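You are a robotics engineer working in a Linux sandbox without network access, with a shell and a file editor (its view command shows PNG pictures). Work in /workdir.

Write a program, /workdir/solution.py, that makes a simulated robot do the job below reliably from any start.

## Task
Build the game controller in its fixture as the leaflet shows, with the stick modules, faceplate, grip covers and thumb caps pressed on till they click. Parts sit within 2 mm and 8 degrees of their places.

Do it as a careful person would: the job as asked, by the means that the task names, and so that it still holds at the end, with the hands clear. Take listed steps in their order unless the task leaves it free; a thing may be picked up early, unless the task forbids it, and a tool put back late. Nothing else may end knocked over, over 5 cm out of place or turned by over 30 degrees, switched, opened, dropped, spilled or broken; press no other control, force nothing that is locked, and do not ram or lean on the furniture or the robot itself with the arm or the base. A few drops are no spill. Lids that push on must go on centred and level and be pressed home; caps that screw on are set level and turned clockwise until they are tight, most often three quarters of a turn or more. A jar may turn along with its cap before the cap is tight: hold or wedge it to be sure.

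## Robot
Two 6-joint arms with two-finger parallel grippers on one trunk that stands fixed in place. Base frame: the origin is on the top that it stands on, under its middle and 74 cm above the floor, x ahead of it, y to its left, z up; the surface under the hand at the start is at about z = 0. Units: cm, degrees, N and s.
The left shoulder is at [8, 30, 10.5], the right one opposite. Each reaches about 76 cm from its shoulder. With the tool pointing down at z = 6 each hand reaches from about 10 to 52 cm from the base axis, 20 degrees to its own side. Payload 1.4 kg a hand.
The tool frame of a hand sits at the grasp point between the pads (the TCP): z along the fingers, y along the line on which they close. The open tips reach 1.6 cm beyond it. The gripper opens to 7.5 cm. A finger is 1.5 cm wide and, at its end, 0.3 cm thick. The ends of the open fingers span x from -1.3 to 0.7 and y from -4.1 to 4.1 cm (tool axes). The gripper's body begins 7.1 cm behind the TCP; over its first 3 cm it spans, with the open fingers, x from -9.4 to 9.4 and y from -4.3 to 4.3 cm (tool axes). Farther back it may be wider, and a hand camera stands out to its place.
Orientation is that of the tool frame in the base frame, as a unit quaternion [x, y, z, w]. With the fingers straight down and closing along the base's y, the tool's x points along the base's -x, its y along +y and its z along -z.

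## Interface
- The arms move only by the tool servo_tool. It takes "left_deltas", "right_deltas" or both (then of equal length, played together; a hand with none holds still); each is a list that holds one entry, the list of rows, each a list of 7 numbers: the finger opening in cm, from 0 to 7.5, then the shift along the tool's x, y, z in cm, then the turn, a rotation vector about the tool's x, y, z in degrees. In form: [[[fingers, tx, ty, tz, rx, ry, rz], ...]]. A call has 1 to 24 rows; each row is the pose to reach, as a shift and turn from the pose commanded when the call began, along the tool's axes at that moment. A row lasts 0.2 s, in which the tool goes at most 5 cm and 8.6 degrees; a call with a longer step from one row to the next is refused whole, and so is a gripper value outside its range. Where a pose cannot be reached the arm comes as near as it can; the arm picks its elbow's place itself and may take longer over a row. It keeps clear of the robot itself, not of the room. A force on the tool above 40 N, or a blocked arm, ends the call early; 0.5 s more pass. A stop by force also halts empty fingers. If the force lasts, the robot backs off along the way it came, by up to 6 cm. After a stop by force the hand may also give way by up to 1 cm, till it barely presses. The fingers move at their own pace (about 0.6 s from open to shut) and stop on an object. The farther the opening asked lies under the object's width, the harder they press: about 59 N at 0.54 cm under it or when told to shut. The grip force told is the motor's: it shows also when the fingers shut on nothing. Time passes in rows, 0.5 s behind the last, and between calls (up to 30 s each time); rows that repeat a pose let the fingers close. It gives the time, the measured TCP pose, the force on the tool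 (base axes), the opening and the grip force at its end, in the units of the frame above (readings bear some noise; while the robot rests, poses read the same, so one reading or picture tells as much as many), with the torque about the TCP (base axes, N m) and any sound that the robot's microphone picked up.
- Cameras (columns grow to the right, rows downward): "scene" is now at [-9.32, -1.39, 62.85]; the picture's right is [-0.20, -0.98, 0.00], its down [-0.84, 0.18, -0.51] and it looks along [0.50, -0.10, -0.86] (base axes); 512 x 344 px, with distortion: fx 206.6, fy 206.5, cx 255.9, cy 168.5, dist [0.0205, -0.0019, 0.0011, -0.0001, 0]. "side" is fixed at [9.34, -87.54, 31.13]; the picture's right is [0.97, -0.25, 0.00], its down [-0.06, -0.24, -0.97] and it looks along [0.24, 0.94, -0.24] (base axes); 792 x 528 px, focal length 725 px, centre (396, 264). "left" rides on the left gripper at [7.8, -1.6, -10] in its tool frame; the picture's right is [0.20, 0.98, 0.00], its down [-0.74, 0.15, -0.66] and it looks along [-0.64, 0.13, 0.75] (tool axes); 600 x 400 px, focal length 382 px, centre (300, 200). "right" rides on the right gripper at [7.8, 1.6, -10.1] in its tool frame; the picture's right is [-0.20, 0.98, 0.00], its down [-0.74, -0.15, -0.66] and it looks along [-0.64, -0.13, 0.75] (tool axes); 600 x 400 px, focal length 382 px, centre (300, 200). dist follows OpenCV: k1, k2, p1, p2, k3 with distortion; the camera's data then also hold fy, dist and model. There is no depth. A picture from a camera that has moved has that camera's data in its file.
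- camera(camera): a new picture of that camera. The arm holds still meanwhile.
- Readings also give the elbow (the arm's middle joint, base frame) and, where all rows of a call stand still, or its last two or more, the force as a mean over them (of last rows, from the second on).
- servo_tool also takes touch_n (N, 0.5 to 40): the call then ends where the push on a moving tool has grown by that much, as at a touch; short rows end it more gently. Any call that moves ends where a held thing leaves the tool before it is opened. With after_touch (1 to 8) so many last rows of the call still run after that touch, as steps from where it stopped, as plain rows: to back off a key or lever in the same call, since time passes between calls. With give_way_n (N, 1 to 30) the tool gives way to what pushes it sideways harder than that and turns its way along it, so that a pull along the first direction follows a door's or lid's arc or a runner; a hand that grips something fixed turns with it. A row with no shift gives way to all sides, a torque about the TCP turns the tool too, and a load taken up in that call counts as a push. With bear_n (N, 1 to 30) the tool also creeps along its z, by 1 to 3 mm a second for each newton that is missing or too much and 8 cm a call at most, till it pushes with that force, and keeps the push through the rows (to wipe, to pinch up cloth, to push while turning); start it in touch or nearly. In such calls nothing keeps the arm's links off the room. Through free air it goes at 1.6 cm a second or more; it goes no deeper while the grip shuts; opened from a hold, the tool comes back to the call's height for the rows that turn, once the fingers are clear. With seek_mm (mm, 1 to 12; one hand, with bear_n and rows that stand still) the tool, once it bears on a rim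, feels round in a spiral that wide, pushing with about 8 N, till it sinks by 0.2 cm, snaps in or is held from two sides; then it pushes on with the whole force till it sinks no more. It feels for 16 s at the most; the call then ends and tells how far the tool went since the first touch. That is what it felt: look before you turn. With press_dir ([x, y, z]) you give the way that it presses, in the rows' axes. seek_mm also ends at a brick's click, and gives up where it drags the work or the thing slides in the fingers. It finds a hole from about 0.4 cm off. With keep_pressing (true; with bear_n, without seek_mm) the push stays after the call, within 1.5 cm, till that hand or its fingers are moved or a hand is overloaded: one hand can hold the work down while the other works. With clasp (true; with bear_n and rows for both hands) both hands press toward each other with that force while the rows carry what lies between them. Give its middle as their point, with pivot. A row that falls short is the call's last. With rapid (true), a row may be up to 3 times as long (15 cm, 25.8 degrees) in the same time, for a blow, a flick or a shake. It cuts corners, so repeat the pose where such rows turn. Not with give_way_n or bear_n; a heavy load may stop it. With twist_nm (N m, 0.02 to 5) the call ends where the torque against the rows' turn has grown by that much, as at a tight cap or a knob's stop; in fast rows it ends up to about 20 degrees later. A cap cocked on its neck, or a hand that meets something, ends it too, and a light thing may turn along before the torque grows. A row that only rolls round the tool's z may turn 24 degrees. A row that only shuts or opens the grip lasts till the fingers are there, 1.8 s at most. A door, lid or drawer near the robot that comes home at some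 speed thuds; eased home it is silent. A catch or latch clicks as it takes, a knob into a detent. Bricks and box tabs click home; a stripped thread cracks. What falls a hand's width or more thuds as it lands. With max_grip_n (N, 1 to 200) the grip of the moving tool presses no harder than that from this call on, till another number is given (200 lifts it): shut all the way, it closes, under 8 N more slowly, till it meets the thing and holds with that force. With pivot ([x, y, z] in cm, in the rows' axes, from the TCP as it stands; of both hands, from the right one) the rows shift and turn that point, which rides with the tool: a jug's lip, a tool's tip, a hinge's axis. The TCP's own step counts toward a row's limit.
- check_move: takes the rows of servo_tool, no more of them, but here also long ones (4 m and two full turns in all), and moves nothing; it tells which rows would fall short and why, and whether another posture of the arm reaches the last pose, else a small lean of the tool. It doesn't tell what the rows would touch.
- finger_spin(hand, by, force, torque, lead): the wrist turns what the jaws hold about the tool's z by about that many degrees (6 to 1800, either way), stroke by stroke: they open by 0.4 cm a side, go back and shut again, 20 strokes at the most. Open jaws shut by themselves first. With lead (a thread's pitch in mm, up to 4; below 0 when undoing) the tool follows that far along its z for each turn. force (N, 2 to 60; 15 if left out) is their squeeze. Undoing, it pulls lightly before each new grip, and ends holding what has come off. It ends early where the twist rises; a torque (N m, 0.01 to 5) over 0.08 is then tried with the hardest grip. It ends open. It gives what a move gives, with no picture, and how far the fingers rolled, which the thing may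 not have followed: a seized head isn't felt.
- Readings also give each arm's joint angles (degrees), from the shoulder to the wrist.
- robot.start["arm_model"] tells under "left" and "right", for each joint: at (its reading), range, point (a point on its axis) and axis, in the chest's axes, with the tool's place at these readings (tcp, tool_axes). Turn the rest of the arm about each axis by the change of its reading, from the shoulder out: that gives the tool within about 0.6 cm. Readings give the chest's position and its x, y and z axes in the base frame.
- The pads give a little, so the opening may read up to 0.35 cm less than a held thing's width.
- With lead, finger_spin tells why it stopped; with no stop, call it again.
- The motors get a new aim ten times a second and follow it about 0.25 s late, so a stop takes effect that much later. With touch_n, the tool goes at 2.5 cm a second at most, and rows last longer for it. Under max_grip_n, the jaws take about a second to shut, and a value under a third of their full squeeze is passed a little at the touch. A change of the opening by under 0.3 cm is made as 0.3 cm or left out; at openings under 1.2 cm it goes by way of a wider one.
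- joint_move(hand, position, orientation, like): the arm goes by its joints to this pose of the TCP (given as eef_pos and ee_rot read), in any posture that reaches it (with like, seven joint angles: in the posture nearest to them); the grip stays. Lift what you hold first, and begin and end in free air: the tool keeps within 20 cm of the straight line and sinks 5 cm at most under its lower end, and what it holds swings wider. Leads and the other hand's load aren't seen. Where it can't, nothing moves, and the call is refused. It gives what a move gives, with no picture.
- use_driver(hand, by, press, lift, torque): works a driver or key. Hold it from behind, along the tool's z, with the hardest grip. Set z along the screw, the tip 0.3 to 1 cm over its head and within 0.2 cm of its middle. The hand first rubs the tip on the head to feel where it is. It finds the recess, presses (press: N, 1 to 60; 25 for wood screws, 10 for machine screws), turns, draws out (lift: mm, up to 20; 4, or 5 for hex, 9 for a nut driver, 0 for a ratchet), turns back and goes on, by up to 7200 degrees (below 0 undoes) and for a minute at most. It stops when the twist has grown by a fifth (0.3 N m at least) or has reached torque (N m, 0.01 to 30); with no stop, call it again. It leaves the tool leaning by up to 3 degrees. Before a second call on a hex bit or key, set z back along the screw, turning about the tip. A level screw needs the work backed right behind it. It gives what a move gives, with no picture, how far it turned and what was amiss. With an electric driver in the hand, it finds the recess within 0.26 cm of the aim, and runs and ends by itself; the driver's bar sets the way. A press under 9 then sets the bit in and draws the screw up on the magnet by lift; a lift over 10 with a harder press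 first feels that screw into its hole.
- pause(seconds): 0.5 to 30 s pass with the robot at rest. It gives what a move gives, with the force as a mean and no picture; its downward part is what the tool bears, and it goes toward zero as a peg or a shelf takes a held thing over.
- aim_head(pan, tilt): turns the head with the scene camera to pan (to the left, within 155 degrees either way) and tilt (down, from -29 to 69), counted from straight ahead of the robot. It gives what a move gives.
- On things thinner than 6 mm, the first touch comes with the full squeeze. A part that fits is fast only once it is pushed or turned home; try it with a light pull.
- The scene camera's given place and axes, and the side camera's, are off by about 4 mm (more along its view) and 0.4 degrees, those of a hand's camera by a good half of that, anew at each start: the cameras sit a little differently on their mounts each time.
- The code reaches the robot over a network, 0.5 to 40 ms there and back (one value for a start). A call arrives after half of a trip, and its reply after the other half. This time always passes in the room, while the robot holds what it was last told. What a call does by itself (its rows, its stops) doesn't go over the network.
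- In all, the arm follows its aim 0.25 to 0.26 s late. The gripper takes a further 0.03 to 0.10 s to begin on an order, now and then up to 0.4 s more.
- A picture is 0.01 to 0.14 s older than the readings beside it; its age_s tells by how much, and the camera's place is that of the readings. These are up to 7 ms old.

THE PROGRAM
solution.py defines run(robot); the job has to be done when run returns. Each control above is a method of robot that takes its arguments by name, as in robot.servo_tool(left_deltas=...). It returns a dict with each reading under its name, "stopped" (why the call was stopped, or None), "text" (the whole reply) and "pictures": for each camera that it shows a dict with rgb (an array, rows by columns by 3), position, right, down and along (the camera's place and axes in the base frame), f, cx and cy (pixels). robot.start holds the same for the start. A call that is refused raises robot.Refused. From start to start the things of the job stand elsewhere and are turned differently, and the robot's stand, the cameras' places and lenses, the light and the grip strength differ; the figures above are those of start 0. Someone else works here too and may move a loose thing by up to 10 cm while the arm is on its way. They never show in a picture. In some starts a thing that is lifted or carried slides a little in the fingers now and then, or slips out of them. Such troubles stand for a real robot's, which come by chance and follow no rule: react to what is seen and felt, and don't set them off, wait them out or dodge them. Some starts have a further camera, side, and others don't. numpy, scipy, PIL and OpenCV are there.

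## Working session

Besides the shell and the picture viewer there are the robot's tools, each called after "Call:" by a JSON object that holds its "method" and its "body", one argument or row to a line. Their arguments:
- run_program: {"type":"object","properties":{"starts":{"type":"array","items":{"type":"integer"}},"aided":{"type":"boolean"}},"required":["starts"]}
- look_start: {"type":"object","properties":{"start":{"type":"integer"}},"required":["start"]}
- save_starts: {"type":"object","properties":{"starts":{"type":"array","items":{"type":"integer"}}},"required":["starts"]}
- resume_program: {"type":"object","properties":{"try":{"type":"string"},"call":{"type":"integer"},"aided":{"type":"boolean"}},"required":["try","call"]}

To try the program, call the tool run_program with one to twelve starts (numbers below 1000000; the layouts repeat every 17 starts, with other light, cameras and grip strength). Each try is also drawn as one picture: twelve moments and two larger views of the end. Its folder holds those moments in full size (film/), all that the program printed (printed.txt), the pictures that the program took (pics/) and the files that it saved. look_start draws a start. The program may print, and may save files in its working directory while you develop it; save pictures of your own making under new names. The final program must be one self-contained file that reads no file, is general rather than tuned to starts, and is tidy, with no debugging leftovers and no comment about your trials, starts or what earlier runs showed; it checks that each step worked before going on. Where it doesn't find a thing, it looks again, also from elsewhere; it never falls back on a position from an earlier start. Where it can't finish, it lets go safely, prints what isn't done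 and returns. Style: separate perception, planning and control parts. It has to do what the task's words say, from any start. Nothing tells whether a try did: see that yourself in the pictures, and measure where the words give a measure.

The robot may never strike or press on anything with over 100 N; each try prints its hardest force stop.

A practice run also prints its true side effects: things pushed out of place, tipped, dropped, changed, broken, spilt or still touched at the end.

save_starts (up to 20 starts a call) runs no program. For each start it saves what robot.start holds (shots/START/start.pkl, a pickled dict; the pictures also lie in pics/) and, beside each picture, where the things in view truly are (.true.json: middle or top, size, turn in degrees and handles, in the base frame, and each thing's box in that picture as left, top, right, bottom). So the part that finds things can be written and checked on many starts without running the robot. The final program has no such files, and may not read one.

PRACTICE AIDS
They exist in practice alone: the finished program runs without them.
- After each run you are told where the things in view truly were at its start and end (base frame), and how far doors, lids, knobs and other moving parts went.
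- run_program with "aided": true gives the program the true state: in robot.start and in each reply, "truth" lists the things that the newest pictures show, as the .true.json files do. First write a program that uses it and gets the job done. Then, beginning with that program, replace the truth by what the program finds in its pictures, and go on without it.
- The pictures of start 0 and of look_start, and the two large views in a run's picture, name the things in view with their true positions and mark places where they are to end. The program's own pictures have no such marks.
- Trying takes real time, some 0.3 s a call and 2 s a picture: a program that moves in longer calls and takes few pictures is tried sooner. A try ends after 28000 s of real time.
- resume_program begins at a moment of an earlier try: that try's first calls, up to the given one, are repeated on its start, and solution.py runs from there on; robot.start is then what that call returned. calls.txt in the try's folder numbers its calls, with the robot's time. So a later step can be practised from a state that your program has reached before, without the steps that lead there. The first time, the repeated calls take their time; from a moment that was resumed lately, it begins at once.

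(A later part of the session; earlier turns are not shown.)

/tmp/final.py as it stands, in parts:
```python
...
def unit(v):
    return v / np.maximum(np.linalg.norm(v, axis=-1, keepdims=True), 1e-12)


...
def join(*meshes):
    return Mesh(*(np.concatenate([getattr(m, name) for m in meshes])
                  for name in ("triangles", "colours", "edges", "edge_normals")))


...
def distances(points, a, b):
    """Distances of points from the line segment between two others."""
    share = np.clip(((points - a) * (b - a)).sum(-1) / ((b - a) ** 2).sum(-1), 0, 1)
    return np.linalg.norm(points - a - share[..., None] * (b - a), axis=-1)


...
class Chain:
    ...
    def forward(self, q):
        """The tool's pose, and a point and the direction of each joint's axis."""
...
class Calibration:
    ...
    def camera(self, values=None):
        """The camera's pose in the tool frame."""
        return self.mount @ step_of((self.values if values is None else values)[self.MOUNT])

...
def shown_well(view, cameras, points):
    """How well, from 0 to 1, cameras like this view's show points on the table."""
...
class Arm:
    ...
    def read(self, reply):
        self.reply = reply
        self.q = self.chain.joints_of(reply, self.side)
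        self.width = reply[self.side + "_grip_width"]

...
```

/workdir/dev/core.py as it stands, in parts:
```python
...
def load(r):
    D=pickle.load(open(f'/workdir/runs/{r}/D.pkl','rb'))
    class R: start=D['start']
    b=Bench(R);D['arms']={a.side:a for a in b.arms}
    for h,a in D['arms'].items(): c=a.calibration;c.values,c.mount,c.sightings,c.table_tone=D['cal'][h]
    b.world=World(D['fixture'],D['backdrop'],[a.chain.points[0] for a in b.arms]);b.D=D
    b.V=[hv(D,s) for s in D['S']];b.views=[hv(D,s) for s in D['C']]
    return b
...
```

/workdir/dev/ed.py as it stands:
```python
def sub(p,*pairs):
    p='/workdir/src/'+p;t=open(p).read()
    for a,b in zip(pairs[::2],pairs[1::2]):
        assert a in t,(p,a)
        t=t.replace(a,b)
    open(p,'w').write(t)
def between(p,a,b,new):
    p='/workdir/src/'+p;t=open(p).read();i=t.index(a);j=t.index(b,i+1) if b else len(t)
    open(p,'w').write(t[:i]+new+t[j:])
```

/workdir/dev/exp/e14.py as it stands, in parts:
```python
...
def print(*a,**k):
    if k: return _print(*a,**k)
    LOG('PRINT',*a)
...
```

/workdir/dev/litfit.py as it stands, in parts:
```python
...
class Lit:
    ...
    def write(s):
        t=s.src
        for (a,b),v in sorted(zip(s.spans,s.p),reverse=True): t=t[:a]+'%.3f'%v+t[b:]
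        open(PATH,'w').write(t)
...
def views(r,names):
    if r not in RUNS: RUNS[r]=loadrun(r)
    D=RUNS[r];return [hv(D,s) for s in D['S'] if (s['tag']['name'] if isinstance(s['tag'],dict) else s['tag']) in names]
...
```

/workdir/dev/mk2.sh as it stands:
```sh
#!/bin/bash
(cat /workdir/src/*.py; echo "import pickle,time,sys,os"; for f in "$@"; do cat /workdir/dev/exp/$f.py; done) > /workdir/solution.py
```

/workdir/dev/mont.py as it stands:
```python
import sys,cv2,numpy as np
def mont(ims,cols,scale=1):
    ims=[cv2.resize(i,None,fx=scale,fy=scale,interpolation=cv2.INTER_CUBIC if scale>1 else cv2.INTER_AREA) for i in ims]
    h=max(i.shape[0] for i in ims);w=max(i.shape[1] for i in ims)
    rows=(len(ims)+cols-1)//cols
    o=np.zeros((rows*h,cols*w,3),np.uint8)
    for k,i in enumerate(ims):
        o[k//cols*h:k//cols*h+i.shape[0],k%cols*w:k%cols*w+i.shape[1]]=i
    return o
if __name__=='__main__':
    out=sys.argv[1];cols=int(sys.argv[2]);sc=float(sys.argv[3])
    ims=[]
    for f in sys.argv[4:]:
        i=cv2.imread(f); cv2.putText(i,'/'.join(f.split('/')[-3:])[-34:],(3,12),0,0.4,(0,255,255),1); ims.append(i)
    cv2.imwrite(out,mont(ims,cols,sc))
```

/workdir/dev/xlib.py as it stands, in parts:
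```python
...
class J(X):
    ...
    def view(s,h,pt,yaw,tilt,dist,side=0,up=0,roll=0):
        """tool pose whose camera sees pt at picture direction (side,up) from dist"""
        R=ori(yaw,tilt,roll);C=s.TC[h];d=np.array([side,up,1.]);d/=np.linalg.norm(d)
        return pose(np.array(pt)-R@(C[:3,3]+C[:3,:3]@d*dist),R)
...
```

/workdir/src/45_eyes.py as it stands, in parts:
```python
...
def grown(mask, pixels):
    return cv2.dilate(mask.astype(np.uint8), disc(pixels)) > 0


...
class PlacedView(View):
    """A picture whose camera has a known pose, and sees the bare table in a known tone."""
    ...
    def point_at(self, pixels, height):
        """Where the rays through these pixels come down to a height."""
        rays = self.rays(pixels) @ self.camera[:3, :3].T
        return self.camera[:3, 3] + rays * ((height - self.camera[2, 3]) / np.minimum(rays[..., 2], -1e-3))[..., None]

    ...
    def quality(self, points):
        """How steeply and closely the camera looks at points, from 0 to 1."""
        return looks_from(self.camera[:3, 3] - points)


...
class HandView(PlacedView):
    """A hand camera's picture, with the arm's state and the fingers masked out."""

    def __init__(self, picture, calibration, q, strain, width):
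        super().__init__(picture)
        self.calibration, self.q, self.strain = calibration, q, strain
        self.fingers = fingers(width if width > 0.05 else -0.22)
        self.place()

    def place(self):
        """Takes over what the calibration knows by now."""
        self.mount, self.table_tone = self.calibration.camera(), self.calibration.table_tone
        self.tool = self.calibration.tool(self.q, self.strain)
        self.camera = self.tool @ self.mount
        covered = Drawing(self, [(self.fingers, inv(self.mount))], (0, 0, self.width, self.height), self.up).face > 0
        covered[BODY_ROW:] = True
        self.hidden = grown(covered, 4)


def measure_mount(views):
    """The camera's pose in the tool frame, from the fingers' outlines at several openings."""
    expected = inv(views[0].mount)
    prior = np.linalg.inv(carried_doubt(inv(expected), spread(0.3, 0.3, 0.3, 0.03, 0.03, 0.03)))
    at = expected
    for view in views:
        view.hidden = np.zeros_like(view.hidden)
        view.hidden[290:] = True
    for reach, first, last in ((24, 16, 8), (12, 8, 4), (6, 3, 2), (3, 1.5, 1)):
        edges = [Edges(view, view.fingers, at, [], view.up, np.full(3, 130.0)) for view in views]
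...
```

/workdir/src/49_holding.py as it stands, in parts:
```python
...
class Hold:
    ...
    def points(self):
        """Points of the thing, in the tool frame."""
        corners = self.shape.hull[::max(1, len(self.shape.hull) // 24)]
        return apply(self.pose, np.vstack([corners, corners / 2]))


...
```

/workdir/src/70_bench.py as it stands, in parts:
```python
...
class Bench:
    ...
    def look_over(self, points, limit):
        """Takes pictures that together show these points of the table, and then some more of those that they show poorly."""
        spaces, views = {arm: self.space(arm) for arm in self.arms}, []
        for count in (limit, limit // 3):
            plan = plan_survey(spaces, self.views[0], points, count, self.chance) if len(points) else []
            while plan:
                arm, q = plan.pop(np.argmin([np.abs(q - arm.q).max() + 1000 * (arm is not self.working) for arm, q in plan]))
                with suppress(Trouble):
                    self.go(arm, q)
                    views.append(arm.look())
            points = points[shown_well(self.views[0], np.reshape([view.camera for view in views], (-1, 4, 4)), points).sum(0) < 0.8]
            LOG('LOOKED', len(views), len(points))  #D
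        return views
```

```bash
cd /workdir; cat src/40_chain.py; sed -n 1,60p src/30_fitting.py
```

```text
# =====================================================================================
# Perception, part 2: the arm's kinematics, and how the true arm differs from its readings
# =====================================================================================

JOINTS = [0, 1, 3, 4, 5, 6]


def turns(axis, angles):
    """Rotation matrices about one axis."""
    cross, angles = skew(axis), np.asarray(angles)[..., None, None] * DEG
    return np.eye(3) + np.sin(angles) * cross + (1 - np.cos(angles)) * (cross @ cross)


def bearing(vectors):
    """Angle of vectors in the arm's plane, from straight up toward straight ahead."""
    return np.arctan2(vectors[..., 0], vectors[..., 2]) / DEG


class Chain:
    """A turning base, three pitch joints, a wrist and a roll. Works on stacks of poses."""

    def __init__(self, model, chest):
        self.low, self.high = np.array(model["range"], float)[JOINTS].T
        self.zero = np.array(model["at"], float)[JOINTS]
        self.points = apply(chest, np.array(model["point"], float)[JOINTS])
        self.axes = unit(np.array(model["axis"], float)[JOINTS]) @ chest[:3, :3].T
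        self.tool = chest @ pose(model["tcp"], Rotation.from_matrix(np.array(model["tool_axes"]).T).as_matrix())
        square = self.zero * (0, 1, 1, 1, 0, 0) + (0, 0, 0, 0, 90, 0)
        self.tool, self.points, self.axes = self.forward(square)
        self.zero = square
        self.wrist = self.points[5] + self.axes[5] * (self.axes[5] @ (self.points[4] - self.points[5]))
        self.motor_side = np.sign((self.points[4] - self.wrist) @ self.axes[4])
        self.upper, self.lower = np.diff(self.points[1:4], axis=0)
        self.straight = -wrap(bearing(self.lower) - bearing(self.upper))
        self.low[2] = self.zero[2] + self.straight + 17

    def forward(self, q):
        """The tool's pose, and a point and the direction of each joint's axis."""
        change = np.asarray(q, float) - self.zero
        stack = change.shape[:-1]
        turn, shift = np.broadcast_to(np.eye(3), stack + (3, 3)), np.zeros(stack + (3,))
        points, axes = np.zeros(stack + (6, 3)), np.zeros(stack + (6, 3))
        for k in range(6):
            points[..., k, :], axes[..., k, :] = turn @ self.points[k] + shift, turn @ self.axes[k]
            turn = turn @ turns(self.axes[k], change[..., k])
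            shift = points[..., k, :] - turn @ self.points[k]
        tool = np.zeros(stack + (4, 4))
        tool[..., :3, :3], tool[..., :3, 3], tool[..., 3, 3] = turn @ self.tool[:3, :3], turn @ self.tool[:3, 3] + shift, 1
        return tool, points, axes

    def jacobian(self, q, point=None):
        """Shift of a point that rides with the tool, and turn, for a degree of each joint."""
        tool, points, axes = self.forward(q)
        point = tool[:3, 3] if point is None else point
        return np.vstack([np.cross(axes, point - points).T * DEG, axes.T])

    def inverse(self, tools):
        """Joint angles with the elbow up. They lie outside their ranges for poses that can't be reached."""
        motion = tools @ inv(self.tool)
        wrist = motion[..., :3, :3] @ self.wrist + motion[..., :3, 3] - self.points[0]
        base = np.arctan2(wrist[..., 1], wrist[..., 0]) / DEG * self.axes[0, 2]
        back = turns(self.axes[0], -base)
        wrist, turn = (back @ wrist[..., None])[..., 0] + self.points[0], back @ motion[..., :3, :3]
        pointing = turn @ self.axes[5]
        swing = np.arcsin(np.clip(pointing[..., 1] * np.cross(self.axes[4], self.axes[5])[1], -1, 1)) / DEG
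        pitch = wrap(bearing(pointing) - bearing(self.axes[5]))
        rest = turns(self.axes[4], -swing) @ turns(self.axes[1], -pitch) @ turn @ self.axes[4]
        roll = np.arctan2(rest @ np.cross(self.axes[5], self.axes[4]), rest @ self.axes[4]) / DEG
        reach = wrist - turns(self.axes[1], pitch) @ (self.wrist - self.points[3]) - self.points[1]
        a, b, c = np.hypot(*self.upper[::2]), np.hypot(*self.lower[::2]), np.hypot(reach[..., 0], reach[..., 2])
        bend = np.arccos(np.clip((c ** 2 - a ** 2 - b ** 2) / (2 * a * b), -1, 1))
        shoulder = bearing(reach) - np.arctan2(b * np.sin(bend), a + b * np.cos(bend)) / DEG - bearing(self.upper)
        elbow = bend / DEG + self.straight
        return self.zero + np.stack([base, shoulder, elbow, pitch - shoulder - elbow, swing, roll], -1)

    def joints_of(self, reply, side):
        """Joint angles that agree with both the rounded joint readings and the finer pose readings."""
        q = np.array(reply[side + "_joint angles"], float)[JOINTS]
        jacobian, weight = self.jacobian(q), np.repeat([0.012, 0.06], 3) ** -2.0
        error = offset_between(self.forward(q)[0], read_pose(reply, side))
        return q + np.linalg.solve((jacobian.T * weight) @ jacobian + np.eye(6) / 0.03 ** 2, (jacobian.T * weight) @ error)


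def read_pose(reply, side):
    return pose(reply[side + "_eef_pos"], Rotation.from_quat(reply[side + "_ee_rot"]).as_matrix())


def camera_pose(picture):
    axes = np.array([picture["right"], picture["down"], picture["along"]], float).T
    return pose(picture["position"], Rotation.from_matrix(axes).as_matrix())


def offset_between(start, end):
    """Shift and turn, in the outer axes, from one pose to another."""
    return np.r_[end[:3, 3] - start[:3, 3], rotvec(end[:3, :3] @ start[:3, :3].T)]


class Calibration:
    """Turns joint readings into the true poses of tool and camera, learnt from sightings."""

    BACKLASH = np.array([0.18, 0.06, 0.04, 0.06, 0.10, 0.09])
    BACKLASH_WIDTH = np.array([0.2, 0.6, 0.5, 0.4, 0.4, 0.4])
    BASE, ZEROS, SAG, MOUNT = slice(0, 6), slice(6, 12), slice(12, 18), slice(18, 24)
    USUAL = np.r_[np.zeros(12), 0, 0.05, 0, 0.6, 0.9, 0, np.zeros(6)]
    SPREAD = np.r_[2, 2, 0.6, 1, 1.5, 1, np.full(6, 2.0), 0, 0.03, 0.08, 0.25, 0.15, 0, 0.04, 0.04, 0.04, 0.2, 0.2, 0.2]
    NOISE = np.array([0.04, 0.04, 0.03, 0.11, 0.11, 0.11])

    def __init__(self, chain, mount):
        self.chain, self.mount = chain, mount
        self.values = self.USUAL.copy()
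        self.sightings, self.table_tone = [], None

    def weight_torques(self, q):
        tool, points, axes = self.chain.forward(q)
        middles = (points[..., 1:4, :] + points[..., 2:5, :]) / 2
        hand = tool[..., :3, :3] @ (-4.5, 0, -10) + tool[..., :3, 3]
        torques = np.zeros(np.shape(q))
        for carriers, newtons, centre in ((2, 12, middles[..., 0, :]), (3, 10, middles[..., 1, :]),
                                          (4, 4.5, middles[..., 2, :]), (6, 9, hand)):
            lever = (centre[..., None, :] - points) / 100
            torque = newtons * (lever[..., 0] * axes[..., 1] - lever[..., 1] * axes[..., 0])
            torques[..., :carriers] += torque[..., :carriers]
        return torques

    def base(self, values):
        foot = pose(self.chain.points[0])
        return foot @ step_of(values[self.BASE]) @ inv(foot)

    def tool(self, q, strain=0.0, values=None):
        """True tool pose at these readings; strain is by how much the aim lies beyond them."""
        values = self.values if values is None else values
        slack = self.BACKLASH * np.tanh(strain / self.BACKLASH_WIDTH)
        true = q + values[self.ZEROS] + values[self.SAG] * self.weight_torques(q) - slack
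        return self.base(values) @ self.chain.forward(true)[0]

    def camera(self, values=None):
        """The camera's pose in the tool frame."""
        return self.mount @ step_of((self.values if values is None else values)[self.MOUNT])

    def joints(self, tools, margin=4.0):
        """Readings at which the tool truly has these poses, and whether they can be reached."""
        true = self.chain.inverse(inv(self.base(self.values)) @ tools)
        q = true - self.values[self.ZEROS] - self.values[self.SAG] * self.weight_torques(true)
        return q, ((q > self.chain.low + margin) & (q < self.chain.high - margin)).all(-1)

    def nearest_joints(self, tool):
        """Readings for a pose, or for one as near to it, in height above all, as the joints allow."""
        q, reached = self.joints(tool, 2.0)
        if reached:
            return q
        bounds = self.chain.low + 2, self.chain.high - 2
        weights = (1, 1, 3, 0.1, 0.1, 0.1)
        return least_squares(lambda q: offset_between(self.tool(q), tool) * weights, np.clip(q, *bounds), bounds=bounds, max_nfev=20).x

    def learn(self, q, strain, camera, covariance):
        """Notes a true camera pose, with its covariance in the camera's own axes."""
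        whitening = np.linalg.cholesky(np.linalg.inv(covariance + spread(*self.NOISE))).T
        self.sightings.append((q, strain, inv(camera), whitening))

    def solve(self):
        q, strain, seen, whitening = (np.array(column) for column in zip(*self.sightings))
        free = self.SPREAD > 0

        def values_of(x):
            values = self.USUAL.copy()
            values[free] += x * self.SPREAD[free]
            return values

        def residuals(x):
            values = values_of(x)
            error = seen @ self.tool(q, strain, values) @ self.camera(values)
            error = np.c_[error[:, :3, 3], rotvec(error[:, :3, :3])]
            return np.r_[(whitening @ error[..., None]).ravel(), x]

        start = (self.values - self.USUAL)[free] / self.SPREAD[free]
        self.values = values_of(least_squares(residuals, start, loss="soft_l1", f_scale=2.0, max_nfev=12).x)
# =====================================================================================
# Perception, part 1: drawing meshes into a camera and fitting their edges to a picture
# =====================================================================================


class View:
    """A picture with its lens. Poses given to its methods lead from a mesh to the camera."""

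    def __init__(self, picture):
        self.rgb = np.ascontiguousarray(picture["rgb"], np.uint8)
        self.f = float(picture["f"])
        self.centre = np.array([picture["cx"], picture["cy"]], float) - 0.5
        self.height, self.width = self.rgb.shape[:2]
        self.smooth = cv2.GaussianBlur(self.rgb.astype(np.float32), (0, 0), 0.6)
        self.hidden = None

    def project(self, points):
        return points[..., :2] / np.maximum(points[..., 2:], 0.1) * self.f + self.centre

    def rays(self, pixels):
        xy = (np.asarray(pixels, float) - self.centre) / self.f
        return np.concatenate([xy, np.ones_like(xy[..., :1])], -1)

    def window(self, points, margin):
        pixels = self.project(points)
        low = np.clip(np.floor(pixels.min(0)) - margin, 0, (self.width, self.height))
        high = np.clip(np.ceil(pixels.max(0)) + margin + 1, 0, (self.width, self.height))
        return (*low.astype(int), *high.astype(int))


def expand(first, counts):
    """For runs of consecutive integers: which run each member is of, and its value."""
    run = np.repeat(np.arange(len(counts)), counts)
    return run, np.arange(len(run)) + (first - np.cumsum(counts) + counts)[run]


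class Drawing:
    """Z-buffer of the items [(mesh, pose), ...] within a window of a view."""

    def __init__(self, view, items, window, up):
        self.x0, self.y0, x1, y1 = window
        width, height = max(x1 - self.x0, 1), max(y1 - self.y0, 1)
        corners = np.concatenate([apply(at, mesh.triangles) for mesh, at in items])
        normals = np.concatenate([mesh.normals @ at[:3, :3].T for mesh, at in items])
        owners = np.concatenate([np.full(len(mesh.normals), k) for k, (mesh, _) in enumerate(items)])
        colours = np.concatenate([mesh.colours for mesh, _ in items])
        offset = (normals * corners[:, 0]).sum(1)
        pixels = view.project(corners) - (self.x0, self.y0)
        low, high = pixels.min(1), pixels.max(1)
        keep = ((offset < -1e-4) & (corners[..., 2].min(1) > 0.5) & (high >= 0).all(1)
                & (low <= (width - 1, height - 1)).all(1))
        pixels, normals, offset = pixels[keep], normals[keep], offset[keep]
        slope = normals[:, :2] / (view.f * offset[:, None])
        planes = np.c_[slope, normals[:, 2] / offset + slope @ ((self.x0, self.y0) - view.centre)]
        top = np.maximum(np.ceil(low[keep, 1]), 0).astype(int)
        bottom = np.minimum(np.floor(high[keep, 1]), height - 1).astype(int)
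        of_row, y = expand(top, np.maximum(bottom - top + 1, 0))
        a, b = pixels[of_row], np.roll(pixels, -1, 1)[of_row]
        share = (y[:, None] - a[..., 1]) / (b[..., 1] - a[..., 1] + 1e-12)
        x = a[..., 0] + share * (b[..., 0] - a[..., 0])
```

```bash
cd /workdir; ls dev dev/exp shots | head -120; ls runs/049_start1033 | grep -v fit_; ls runs/*/D.pkl | wc -l; grep -n "def distances" -A8 src/10_geometry.py; df -h . | tail -1; nproc
```

```text
dev:
_a.py
a6.pkl
a6.py
a6b.py
a7.py
a8.py
a9.py
build.py
c1.py
c2.py
cal1.py
cal2.py
cal3.py
cfg.py
core.py
crop.py
d1.py
ed.py
exp
f2.py
f3.py
f4.py
final_v1.py
final_v2.py
fix1.pkl
fix2.pkl
fix3.pkl
fix4.pkl
fixm.py
fp.py
g1.py
g2.py
g3.pkl
g3.py
g4.py
g5.py
g6.pkl
g6.py
g7.pkl
g7.py
h2.py
h3.py
hl.py
i1.py
i2.py
k1.py
k2.py
lay.py
litfit.py
low.py
m1.py
m2.py
m3.py
m4.py
m5.py
mc_loop.py
mc_lying.py
mk.sh
mk2.sh
modelfit.py
mont.py
n1.py
ortho.py
ortho2.py
p5.py
p6.py
pc.py
pl.py
pl2.py
pl3.py
plans.py
plot.py
poses.pkl
pv.py
pw.py
recal.py
rep.sh
res.sh
rot.py
rs.py
sc.py
sc2.py
sc3.py
sc4.py
sc5.py
seq.py
setf.py
sfm.py
shots.py
surveys.txt
sv.py
sv2.py
sv3.py
svall.sh
t.py
t0.py
t1.py
t2.py
t3.py
v
vw.py
xlib.py

dev/exp:
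drop.py
e1.py
e10.py
e11.py
e12.py
e13.py
e14.py
e15.py
e16.py
e2.py
e3.py
e4.py
e5.py
e6.py
e7.py
D.pkl
calls.txt
film
film.png
log.txt
pics
printed.txt
solution.py
state0.pkl
state1.pkl
state10.pkl
state11.pkl
state12.pkl
state13.pkl
state14.pkl
state15.pkl
state16.pkl
state17.pkl
state18.pkl
state2.pkl
state3.pkl
state4.pkl
state5.pkl
state6.pkl
state7.pkl
state8.pkl
state9.pkl
75
254:def distances(points, a, b):
255-    """Distances of points from the line segment between two others."""
256-    share = np.clip(((points - a) * (b - a)).sum(-1) / ((b - a) ** 2).sum(-1), 0, 1)
257-    return np.linalg.norm(points - a - share[..., None] * (b - a), axis=-1)
258-
259-
260-def both(half):
261-    return -half, half
/dev/vda        252G   29G   53G  36% /
2
```

```bash
cd /workdir/dev; cat sv3.py; cat svall.sh; cat surveys.txt | head -40; ls ../shots | tr '\n' ' '
```

```text
from core import *
o=[]
for r,name,xy in (('019_start20','rumble motor',(21.5,12.8)),('019_start23','orange stick module',(21.9,28.2))):
    b=load(r);b.world.trays=find_trays(b.V);sh=next(s.shape for s in STEPS if s.shape.name==name)
    S=Search(b.world,b.V);place=np.r_[xy,.8];print(sh.paints)
    for v in best_views(b.V,place + 0.4 * (sh.hull - sh.middle) @ np.diag([1, 1, 0]),2):
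        p=Patch(v,S.fresh[v],sh,place);c=v.project(apply(inv(v.camera),place));R=p.window[2]/2/p.scale
        o.append(cv2.resize(cv2.getRectSubPix(v.rgb[...,::-1].copy(),(int(2*R),)*2,tuple(c)),(150,150)))
        o+=[cv2.resize(np.dstack([l*255]*3).astype(np.uint8),(150,150)) for l in (list(p.likes)+[0*p.shown]*4)[:5]]
        print(v.table_tone,v.tones[int(c[1]),int(c[0])],v.rgb[int(c[1]),int(c[0])])
cv2.imwrite('v/s.png',mont(o,6))
R=($(cat surveys.txt)); n=$(( ${#R[@]} / 2 )); python3 sv.py ${R[@]:0:n} > v/a.txt & python3 sv.py ${R[@]:n} > v/b.txt; wait; cat v/a.txt v/b.txt | cut -c1-260
024_start35 024_start39 025_start36 025_start42 025_start52 025_start56 026_start37 026_start38 026_start40 026_start41 026_start48 026_start51
0 1 10 11 12 13 14 15 16 2 3 4 5 6 7 8 9 
```

```bash
cd /workdir/dev; cat sv.py; ls -d ../runs/0[34]*/D.pkl | wc -l
```

```text
from core import *
for r in sys.argv[1:]:
    b=load(r);t=time.time();b.world.trays=find_trays(b.V);miss=identify(b.world,b.V,[s.shape for s in STEPS])
    n=int(r.split('start')[1])%17;tr=json.load(open(f'/workdir/shots/{n}/pics/000_scene.true.json'))['things'];o=[]
    for th in b.world.loose:
        d=[np.hypot(*(np.array(x['centre'][:2])-th.middle[:2])) for x in tr];x=tr[np.argmin(d)];sh=th.shape
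        ok=min(d)<1.6 and x['name'].split()[-1]==sh.name.split()[-1] and (sh.name.split()[0] in x['name'])
        dy=wrap(yaw_of(th.at)-90-x['yaw'],360/len(sh.turns))
        good=ok and (abs(dy)<8 or sh.round) and abs(tilt_of(th.at)-x['tilt'])<8
        listed=any(y['name'].split()[-1]==sh.name.split()[-1] and sh.name.split()[0] in y['name'] for y in tr)
        nm=''.join(w[:2] for w in sh.name.split()[:2])
        if good or not listed and tilt_of(th.at)<5: o+=[f'{nm}{th.score:.2f}']*int(th.score<.7)
        else: o.append(f'[{sh.name[:9]} {th.score:.2f} ({th.middle[0]:.0f},{th.middle[1]:.0f})'+(f' dyaw{dy:.0f} tilt{tilt_of(th.at):.0f}' if ok else '')+']')
    print(r,len(b.world.trays),f'{time.time()-t:.0f}s',' '.join(o),'MISSING',[s.name for s in miss],[(h.shape.name[:8],round(h.score,2),h.middle[:2].round()) for h in getattr(b.world,'hints',[]) if h.shape in miss])
41
```

```bash
cd /workdir/dev; grep -q "def yaw_of" core.py || echo 'def yaw_of(m): return np.arctan2(m[1, 0] - m[0, 1], m[0, 0] + m[1, 1]) / DEG' >> core.py
ls -d ../runs/04*/D.pkl ../runs/03[5-9]*/D.pkl | sed 's#../runs/##; s#/D.pkl##' > /tmp/all.txt; python3 - <<'E'
import pickle
o=[]
for r in open('/tmp/all.txt').read().split():
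    D=pickle.load(open(f'/workdir/runs/{r}/D.pkl','rb'))
    if len(D['S'])>10: o.append(r)
print(len(o));open('surveys.txt','w').write(' '.join(o[-22:]))
E
cat surveys.txt; time bash svall.sh > v/old.txt; cat v/old.txt
```

```text
25
037_start71 037_start78 037_start84 040_start101 040_start75 040_start76 040_start79 040_start87 040_start90 042_start1 042_start17 042_start21 042_start3 042_start6 042_start9 046_start1020 048_start1026 048_start1029 048_start1030 048_start1053 049_start1032 049_start1033037_start71 2 24s rumo0.60 MISSING [] []
037_start78 2 27s dipa0.68 orst0.67 rumo0.57 rumo0.54 [orange th 0.85 (16,-8)] MISSING [] []
037_start84 2 23s  MISSING [] []
040_start101 2 27s dipa0.67 MISSING ['orange thumb cap'] [('orange t', 0.41, array([ 18., -23.])), ('orange t', 0.24, array([ 33., -53.])), ('orange t', 0.24, array([ 33., -53.]))]
040_start75 2 24s [purple th 0.82 (39,-14)] shbu0.69 pust0.68 orst0.66 rumo0.65 dipa0.63 MISSING [] []
040_start76 2 26s rumo0.66 cebu0.62 MISSING [] []
040_start79 2 25s rumo0.70 orst0.68 [shoulder  0.67 (29,-7) dyaw180 tilt0] MISSING [] []
040_start87 2 25s rumo0.70 shbu0.69 orst0.68 rumo0.67 cebu0.62 MISSING [] []
040_start90 3 26s orst0.69 rumo0.67 shbu0.64 MISSING [] []
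042_start1 2 27s rumo0.68 rumo0.68 dipa0.68 orst0.62 MISSING [] []
042_start17 2 29s dipa0.70 refa0.69 [shoulder  0.65 (42,28) dyaw-1 tilt0] orst0.63 MISSING [] []
042_start21 2 24s rumo0.69 dipa0.66 rumo0.65 MISSING [] []
042_start3 2 27s [purple th 0.88 (39,11)] orst0.68 rumo0.64 rumo0.60 dipa0.59 MISSING [] []
042_start6 2 50s shbu0.70 rumo0.63 pust0.60 rumo0.54 orst0.52 MISSING [] []
042_start9 2 27s [purple th 0.88 (24,-10)] cebu0.68 rumo0.67 dipa0.67 MISSING [] []
046_start1020 2 26s orst0.69 [shoulder  0.63 (42,28) dyaw8 tilt0] refa0.53 MISSING [] []
048_start1026 2 25s rumo0.67 dipa0.67 MISSING [] []
048_start1029 2 31s dipa0.68 pust0.67 rumo0.61 MISSING [] []
048_start1030 2 30s rumo0.69 rumo0.68 pust0.61 MISSING [] []
048_start1053 2 31s rumo0.67 orst0.62 rumo0.61 MISSING [] []
049_start1032 2 30s rumo0.70 cebu0.69 orst0.65 pust0.65 dipa0.61 MISSING [] []
049_start1033 2 41s orst0.69 rumo0.67 shbu0.65 rumo0.63 [left grip 0.45 (7,-42)] MISSING [] []
real	5m48.604s
user	10m14.176s
sys	0m3.561s
```

```bash
cd /workdir/dev; cat > /tmp/e.py <<'E'
from ed import *
sub('45_eyes.py','''    """A hand camera's picture, with the arm's state and the fingers masked out."""
''','''    """A hand camera's picture, with the arm's state and the fingers masked out."""

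    LINK_RADIUS = 3.8
''',
"""        self.hidden = grown(covered, 4)

""","""        self.hidden = grown(covered, 4)

    def sample(self, image, points):
        \"\"\"Points behind the arm's foot and upper link are not shown either.\"\"\"
        values, shown = super().sample(image, points)
        base, shoulder, elbow = self.calibration.chain.forward(self.q)[1][:3]
        for ball in (*np.linspace(base * (1, 1, 0), shoulder, 4)[1:-1], *np.linspace(shoulder, elbow, 7)):
            if unit(ball - self.camera[:3, 3]) @ self.camera[:3, 2] > 0.5:
                shown &= distances(ball, self.camera[:3, 3], points) > self.LINK_RADIUS
        return values, shown

""")
sub('70_bench.py',"""            points = points[shown_well(self.views[0], np.reshape([view.camera for view in views], (-1, 4, 4)), points).sum(0) < 0.8]
""","""            points = points[sum((view.sample(view.hidden, points)[1] * view.quality(points) for view in views), np.zeros(len(points))) < 0.8]
""")
E
PYTHONPATH=. python3 /tmp/e.py; cat > _a.py <<'E'
from core import *
b=load('049_start1033');o=[]
for v in b.V:
    ys,xs=np.mgrid[:400,:600];P=v.point_at(np.dstack([xs,ys]),0.8)
    a=PlacedView.sample(v,v.hidden,P)[1];c=v.sample(v.hidden,P)[1]
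    im=v.rgb[...,::-1].copy();k=a&~c;im[k]=im[k]*(0.6,0.6,1)+(0,0,0)*k[k,None] if 0 else (im[k]*0.6+np.array([0,0,100]))
    o.append((k.sum(),cv2.resize(im[::-1,::-1],(300,200))))
cv2.imwrite('v/s.png',mont([i for _,i in o],5))
E
python3 _a.py
```

```text
(no output)
```

View /workdir/dev/v/s.png

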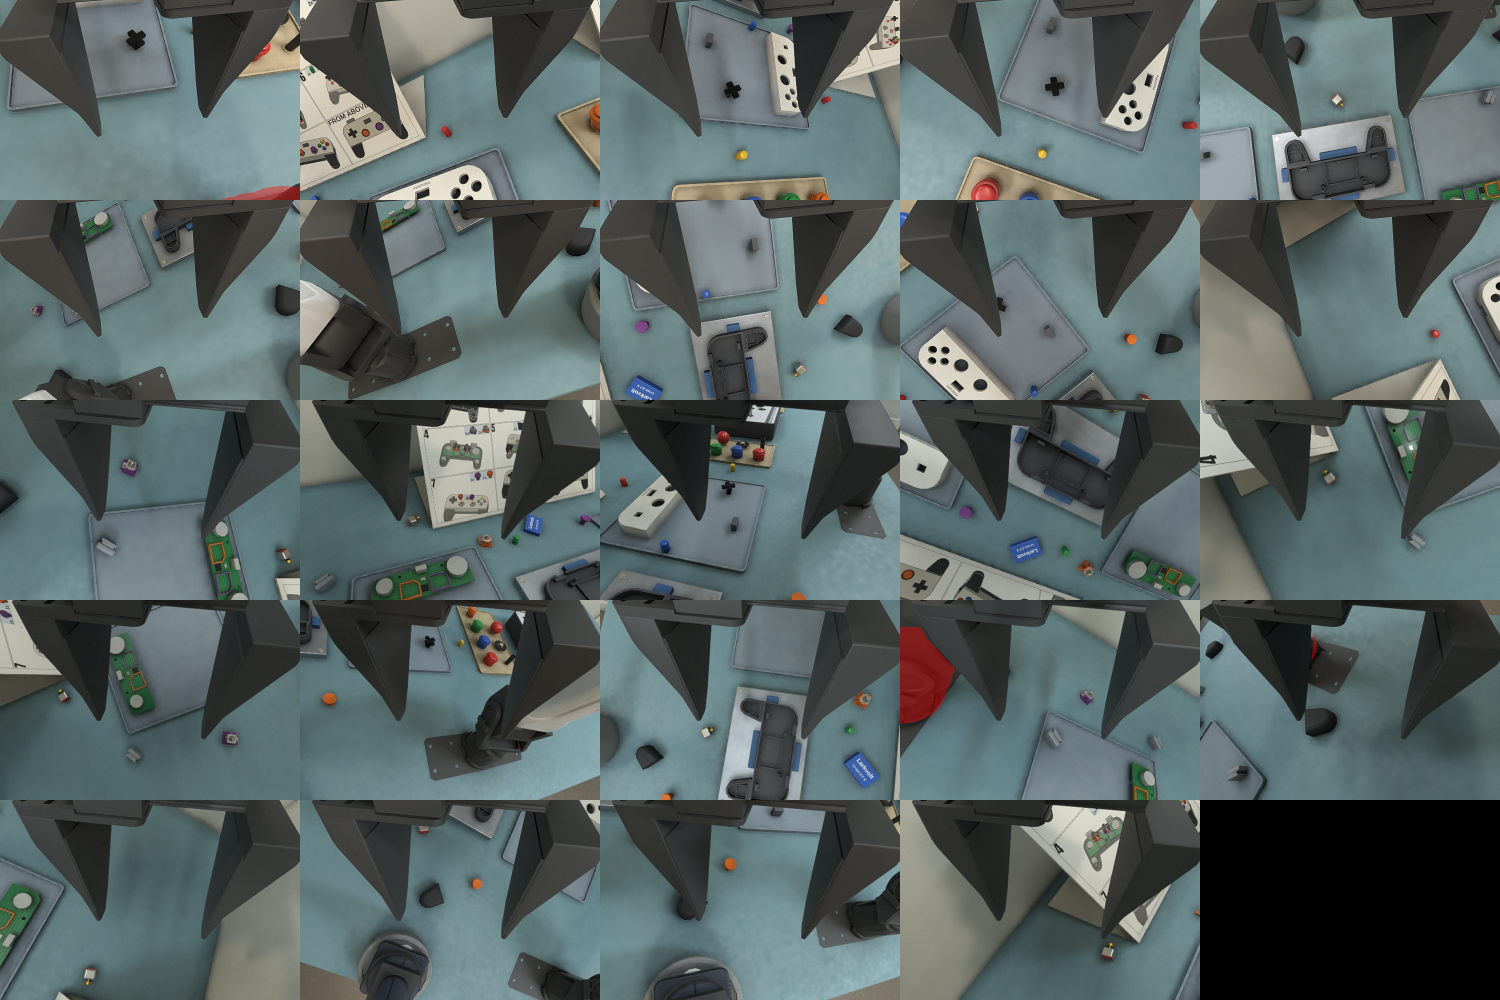

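```bash
cd /workdir/dev; cat > /tmp/e.py <<'E'
from ed import *
sub('45_eyes.py','''
    LINK_RADIUS = 3.8
''','',
'''        """Points behind the arm's foot and upper link are not shown either."""
        values, shown = super().sample(image, points)
        base, shoulder, elbow = self.calibration.chain.forward(self.q)[1][:3]
        for ball in (*np.linspace(base * (1, 1, 0), shoulder, 4)[1:-1], *np.linspace(shoulder, elbow, 7)):
            if unit(ball - self.camera[:3, 3]) @ self.camera[:3, 2] > 0.5:
                shown &= distances(ball, self.camera[:3, 3], points) > self.LINK_RADIUS
        return values, shown
''','''        """Points behind the trunk or behind an arm's base are not shown either."""
        values, shown = super().sample(image, points)
        for column in self.calibration.chain.points[0, :2] * np.array([(1, 1), (0, 0), (1, -1)]):
            shown &= distances(column, self.camera[:2, 3], points[..., :2]) > 4.0
        return values, shown
''')
E
PYTHONPATH=. python3 /tmp/e.py; python3 _a.py; sed -n '/^class HandView/,/^def measure_mount/p' ../src/45_eyes.py; time bash svall.sh > v/new.txt; cat v/new.txt
```

```text
class HandView(PlacedView):
    """A hand camera's picture, with the arm's state and the fingers masked out."""

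    def __init__(self, picture, calibration, q, strain, width):
        super().__init__(picture)
        self.calibration, self.q, self.strain = calibration, q, strain
        self.fingers = fingers(width if width > 0.05 else -0.22)
        self.place()

    def place(self):
        """Takes over what the calibration knows by now."""
        self.mount, self.table_tone = self.calibration.camera(), self.calibration.table_tone
        self.tool = self.calibration.tool(self.q, self.strain)
        self.camera = self.tool @ self.mount
        covered = Drawing(self, [(self.fingers, inv(self.mount))], (0, 0, self.width, self.height), self.up).face > 0
        covered[BODY_ROW:] = True
        self.hidden = grown(covered, 4)

    def sample(self, image, points):
        """Points behind the trunk or behind an arm's base are not shown either."""
        values, shown = super().sample(image, points)
        for column in self.calibration.chain.points[0, :2] * np.array([(1, 1), (0, 0), (1, -1)]):
            shown &= distances(column, self.camera[:2, 3], points[..., :2]) > 4.0
        return values, shown


def measure_mount(views):
037_start71 2 32s rumo0.60 MISSING [] []
037_start78 2 33s dipa0.68 orst0.67 rumo0.57 rumo0.54 [orange th 0.85 (16,-8)] MISSING [] []
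037_start84 2 27s  MISSING [] []
040_start101 2 30s dipa0.67 MISSING ['orange thumb cap'] [('orange t', 0.41, array([ 18., -23.])), ('orange t', 0.24, array([ 33., -53.])), ('orange t', 0.24, array([ 33., -53.]))]
040_start75 2 27s [purple th 0.82 (39,-14)] shbu0.69 pust0.68 orst0.66 rumo0.65 dipa0.63 MISSING [] []
040_start76 2 26s rumo0.66 cebu0.62 MISSING [] []
040_start79 2 30s rumo0.70 orst0.68 [shoulder  0.67 (29,-7) dyaw180 tilt0] MISSING [] []
040_start87 2 28s rumo0.70 shbu0.69 orst0.68 rumo0.67 cebu0.62 MISSING [] []
040_start90 3 27s orst0.69 rumo0.67 shbu0.64 MISSING [] []
042_start1 2 29s rumo0.68 rumo0.68 dipa0.68 orst0.62 MISSING [] []
042_start17 2 29s dipa0.70 refa0.69 [shoulder  0.65 (42,28) dyaw-1 tilt0] orst0.63 MISSING [] []
042_start21 2 31s rumo0.69 dipa0.66 rumo0.65 MISSING [] []
042_start3 2 35s [purple th 0.88 (39,11)] orst0.68 rumo0.64 rumo0.60 dipa0.59 MISSING [] []
042_start6 2 58s shbu0.70 rumo0.63 pust0.60 rumo0.54 orst0.52 MISSING [] []
042_start9 2 31s [purple th 0.88 (24,-10)] cebu0.68 rumo0.67 dipa0.67 MISSING [] []
046_start1020 2 28s orst0.69 [shoulder  0.63 (42,28) dyaw8 tilt0] refa0.53 MISSING [] []
048_start1026 2 29s rumo0.67 dipa0.67 MISSING [] []
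048_start1029 2 35s dipa0.68 pust0.67 rumo0.61 MISSING [] []
048_start1030 2 35s rumo0.69 rumo0.68 pust0.61 MISSING [] []
048_start1053 2 32s rumo0.67 orst0.62 rumo0.61 MISSING [] []
049_start1032 2 34s rumo0.70 cebu0.69 orst0.65 pust0.65 dipa0.61 MISSING [] []
049_start1033 2 29s orst0.69 rumo0.67 shbu0.65 legr0.65 rumo0.63 MISSING [] []
real	6m24.495s
user	11m29.348s
sys	0m6.092s
```

View /workdir/dev/v/s.png

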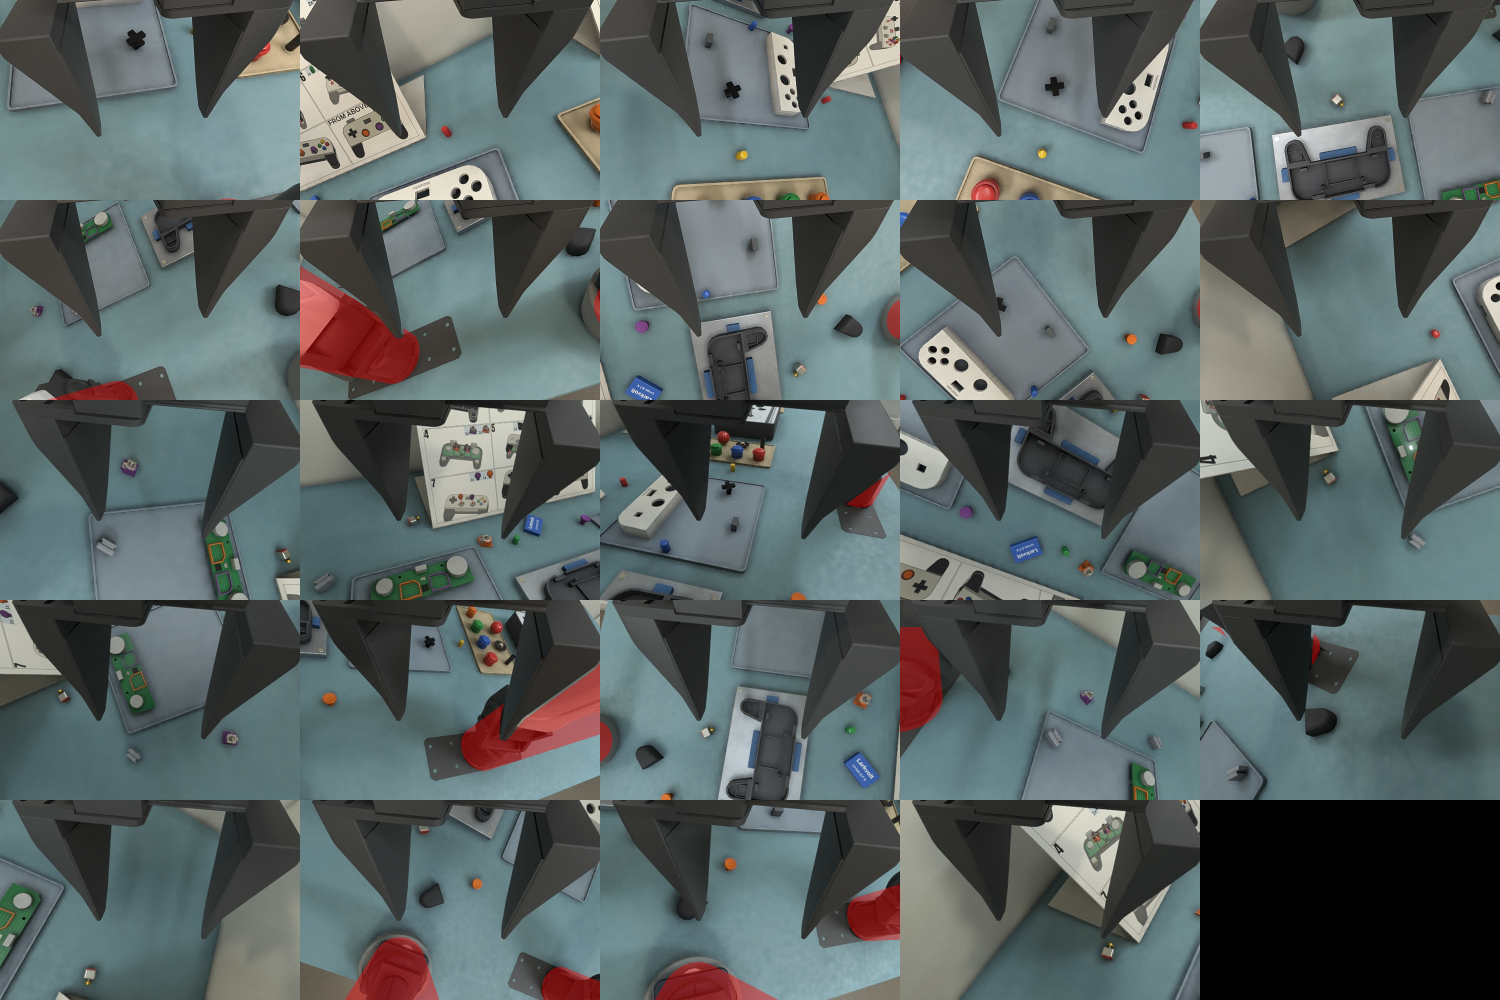

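```bash
cd /workdir/dev; ./mk2.sh x e14
```

```text
(no output)
```

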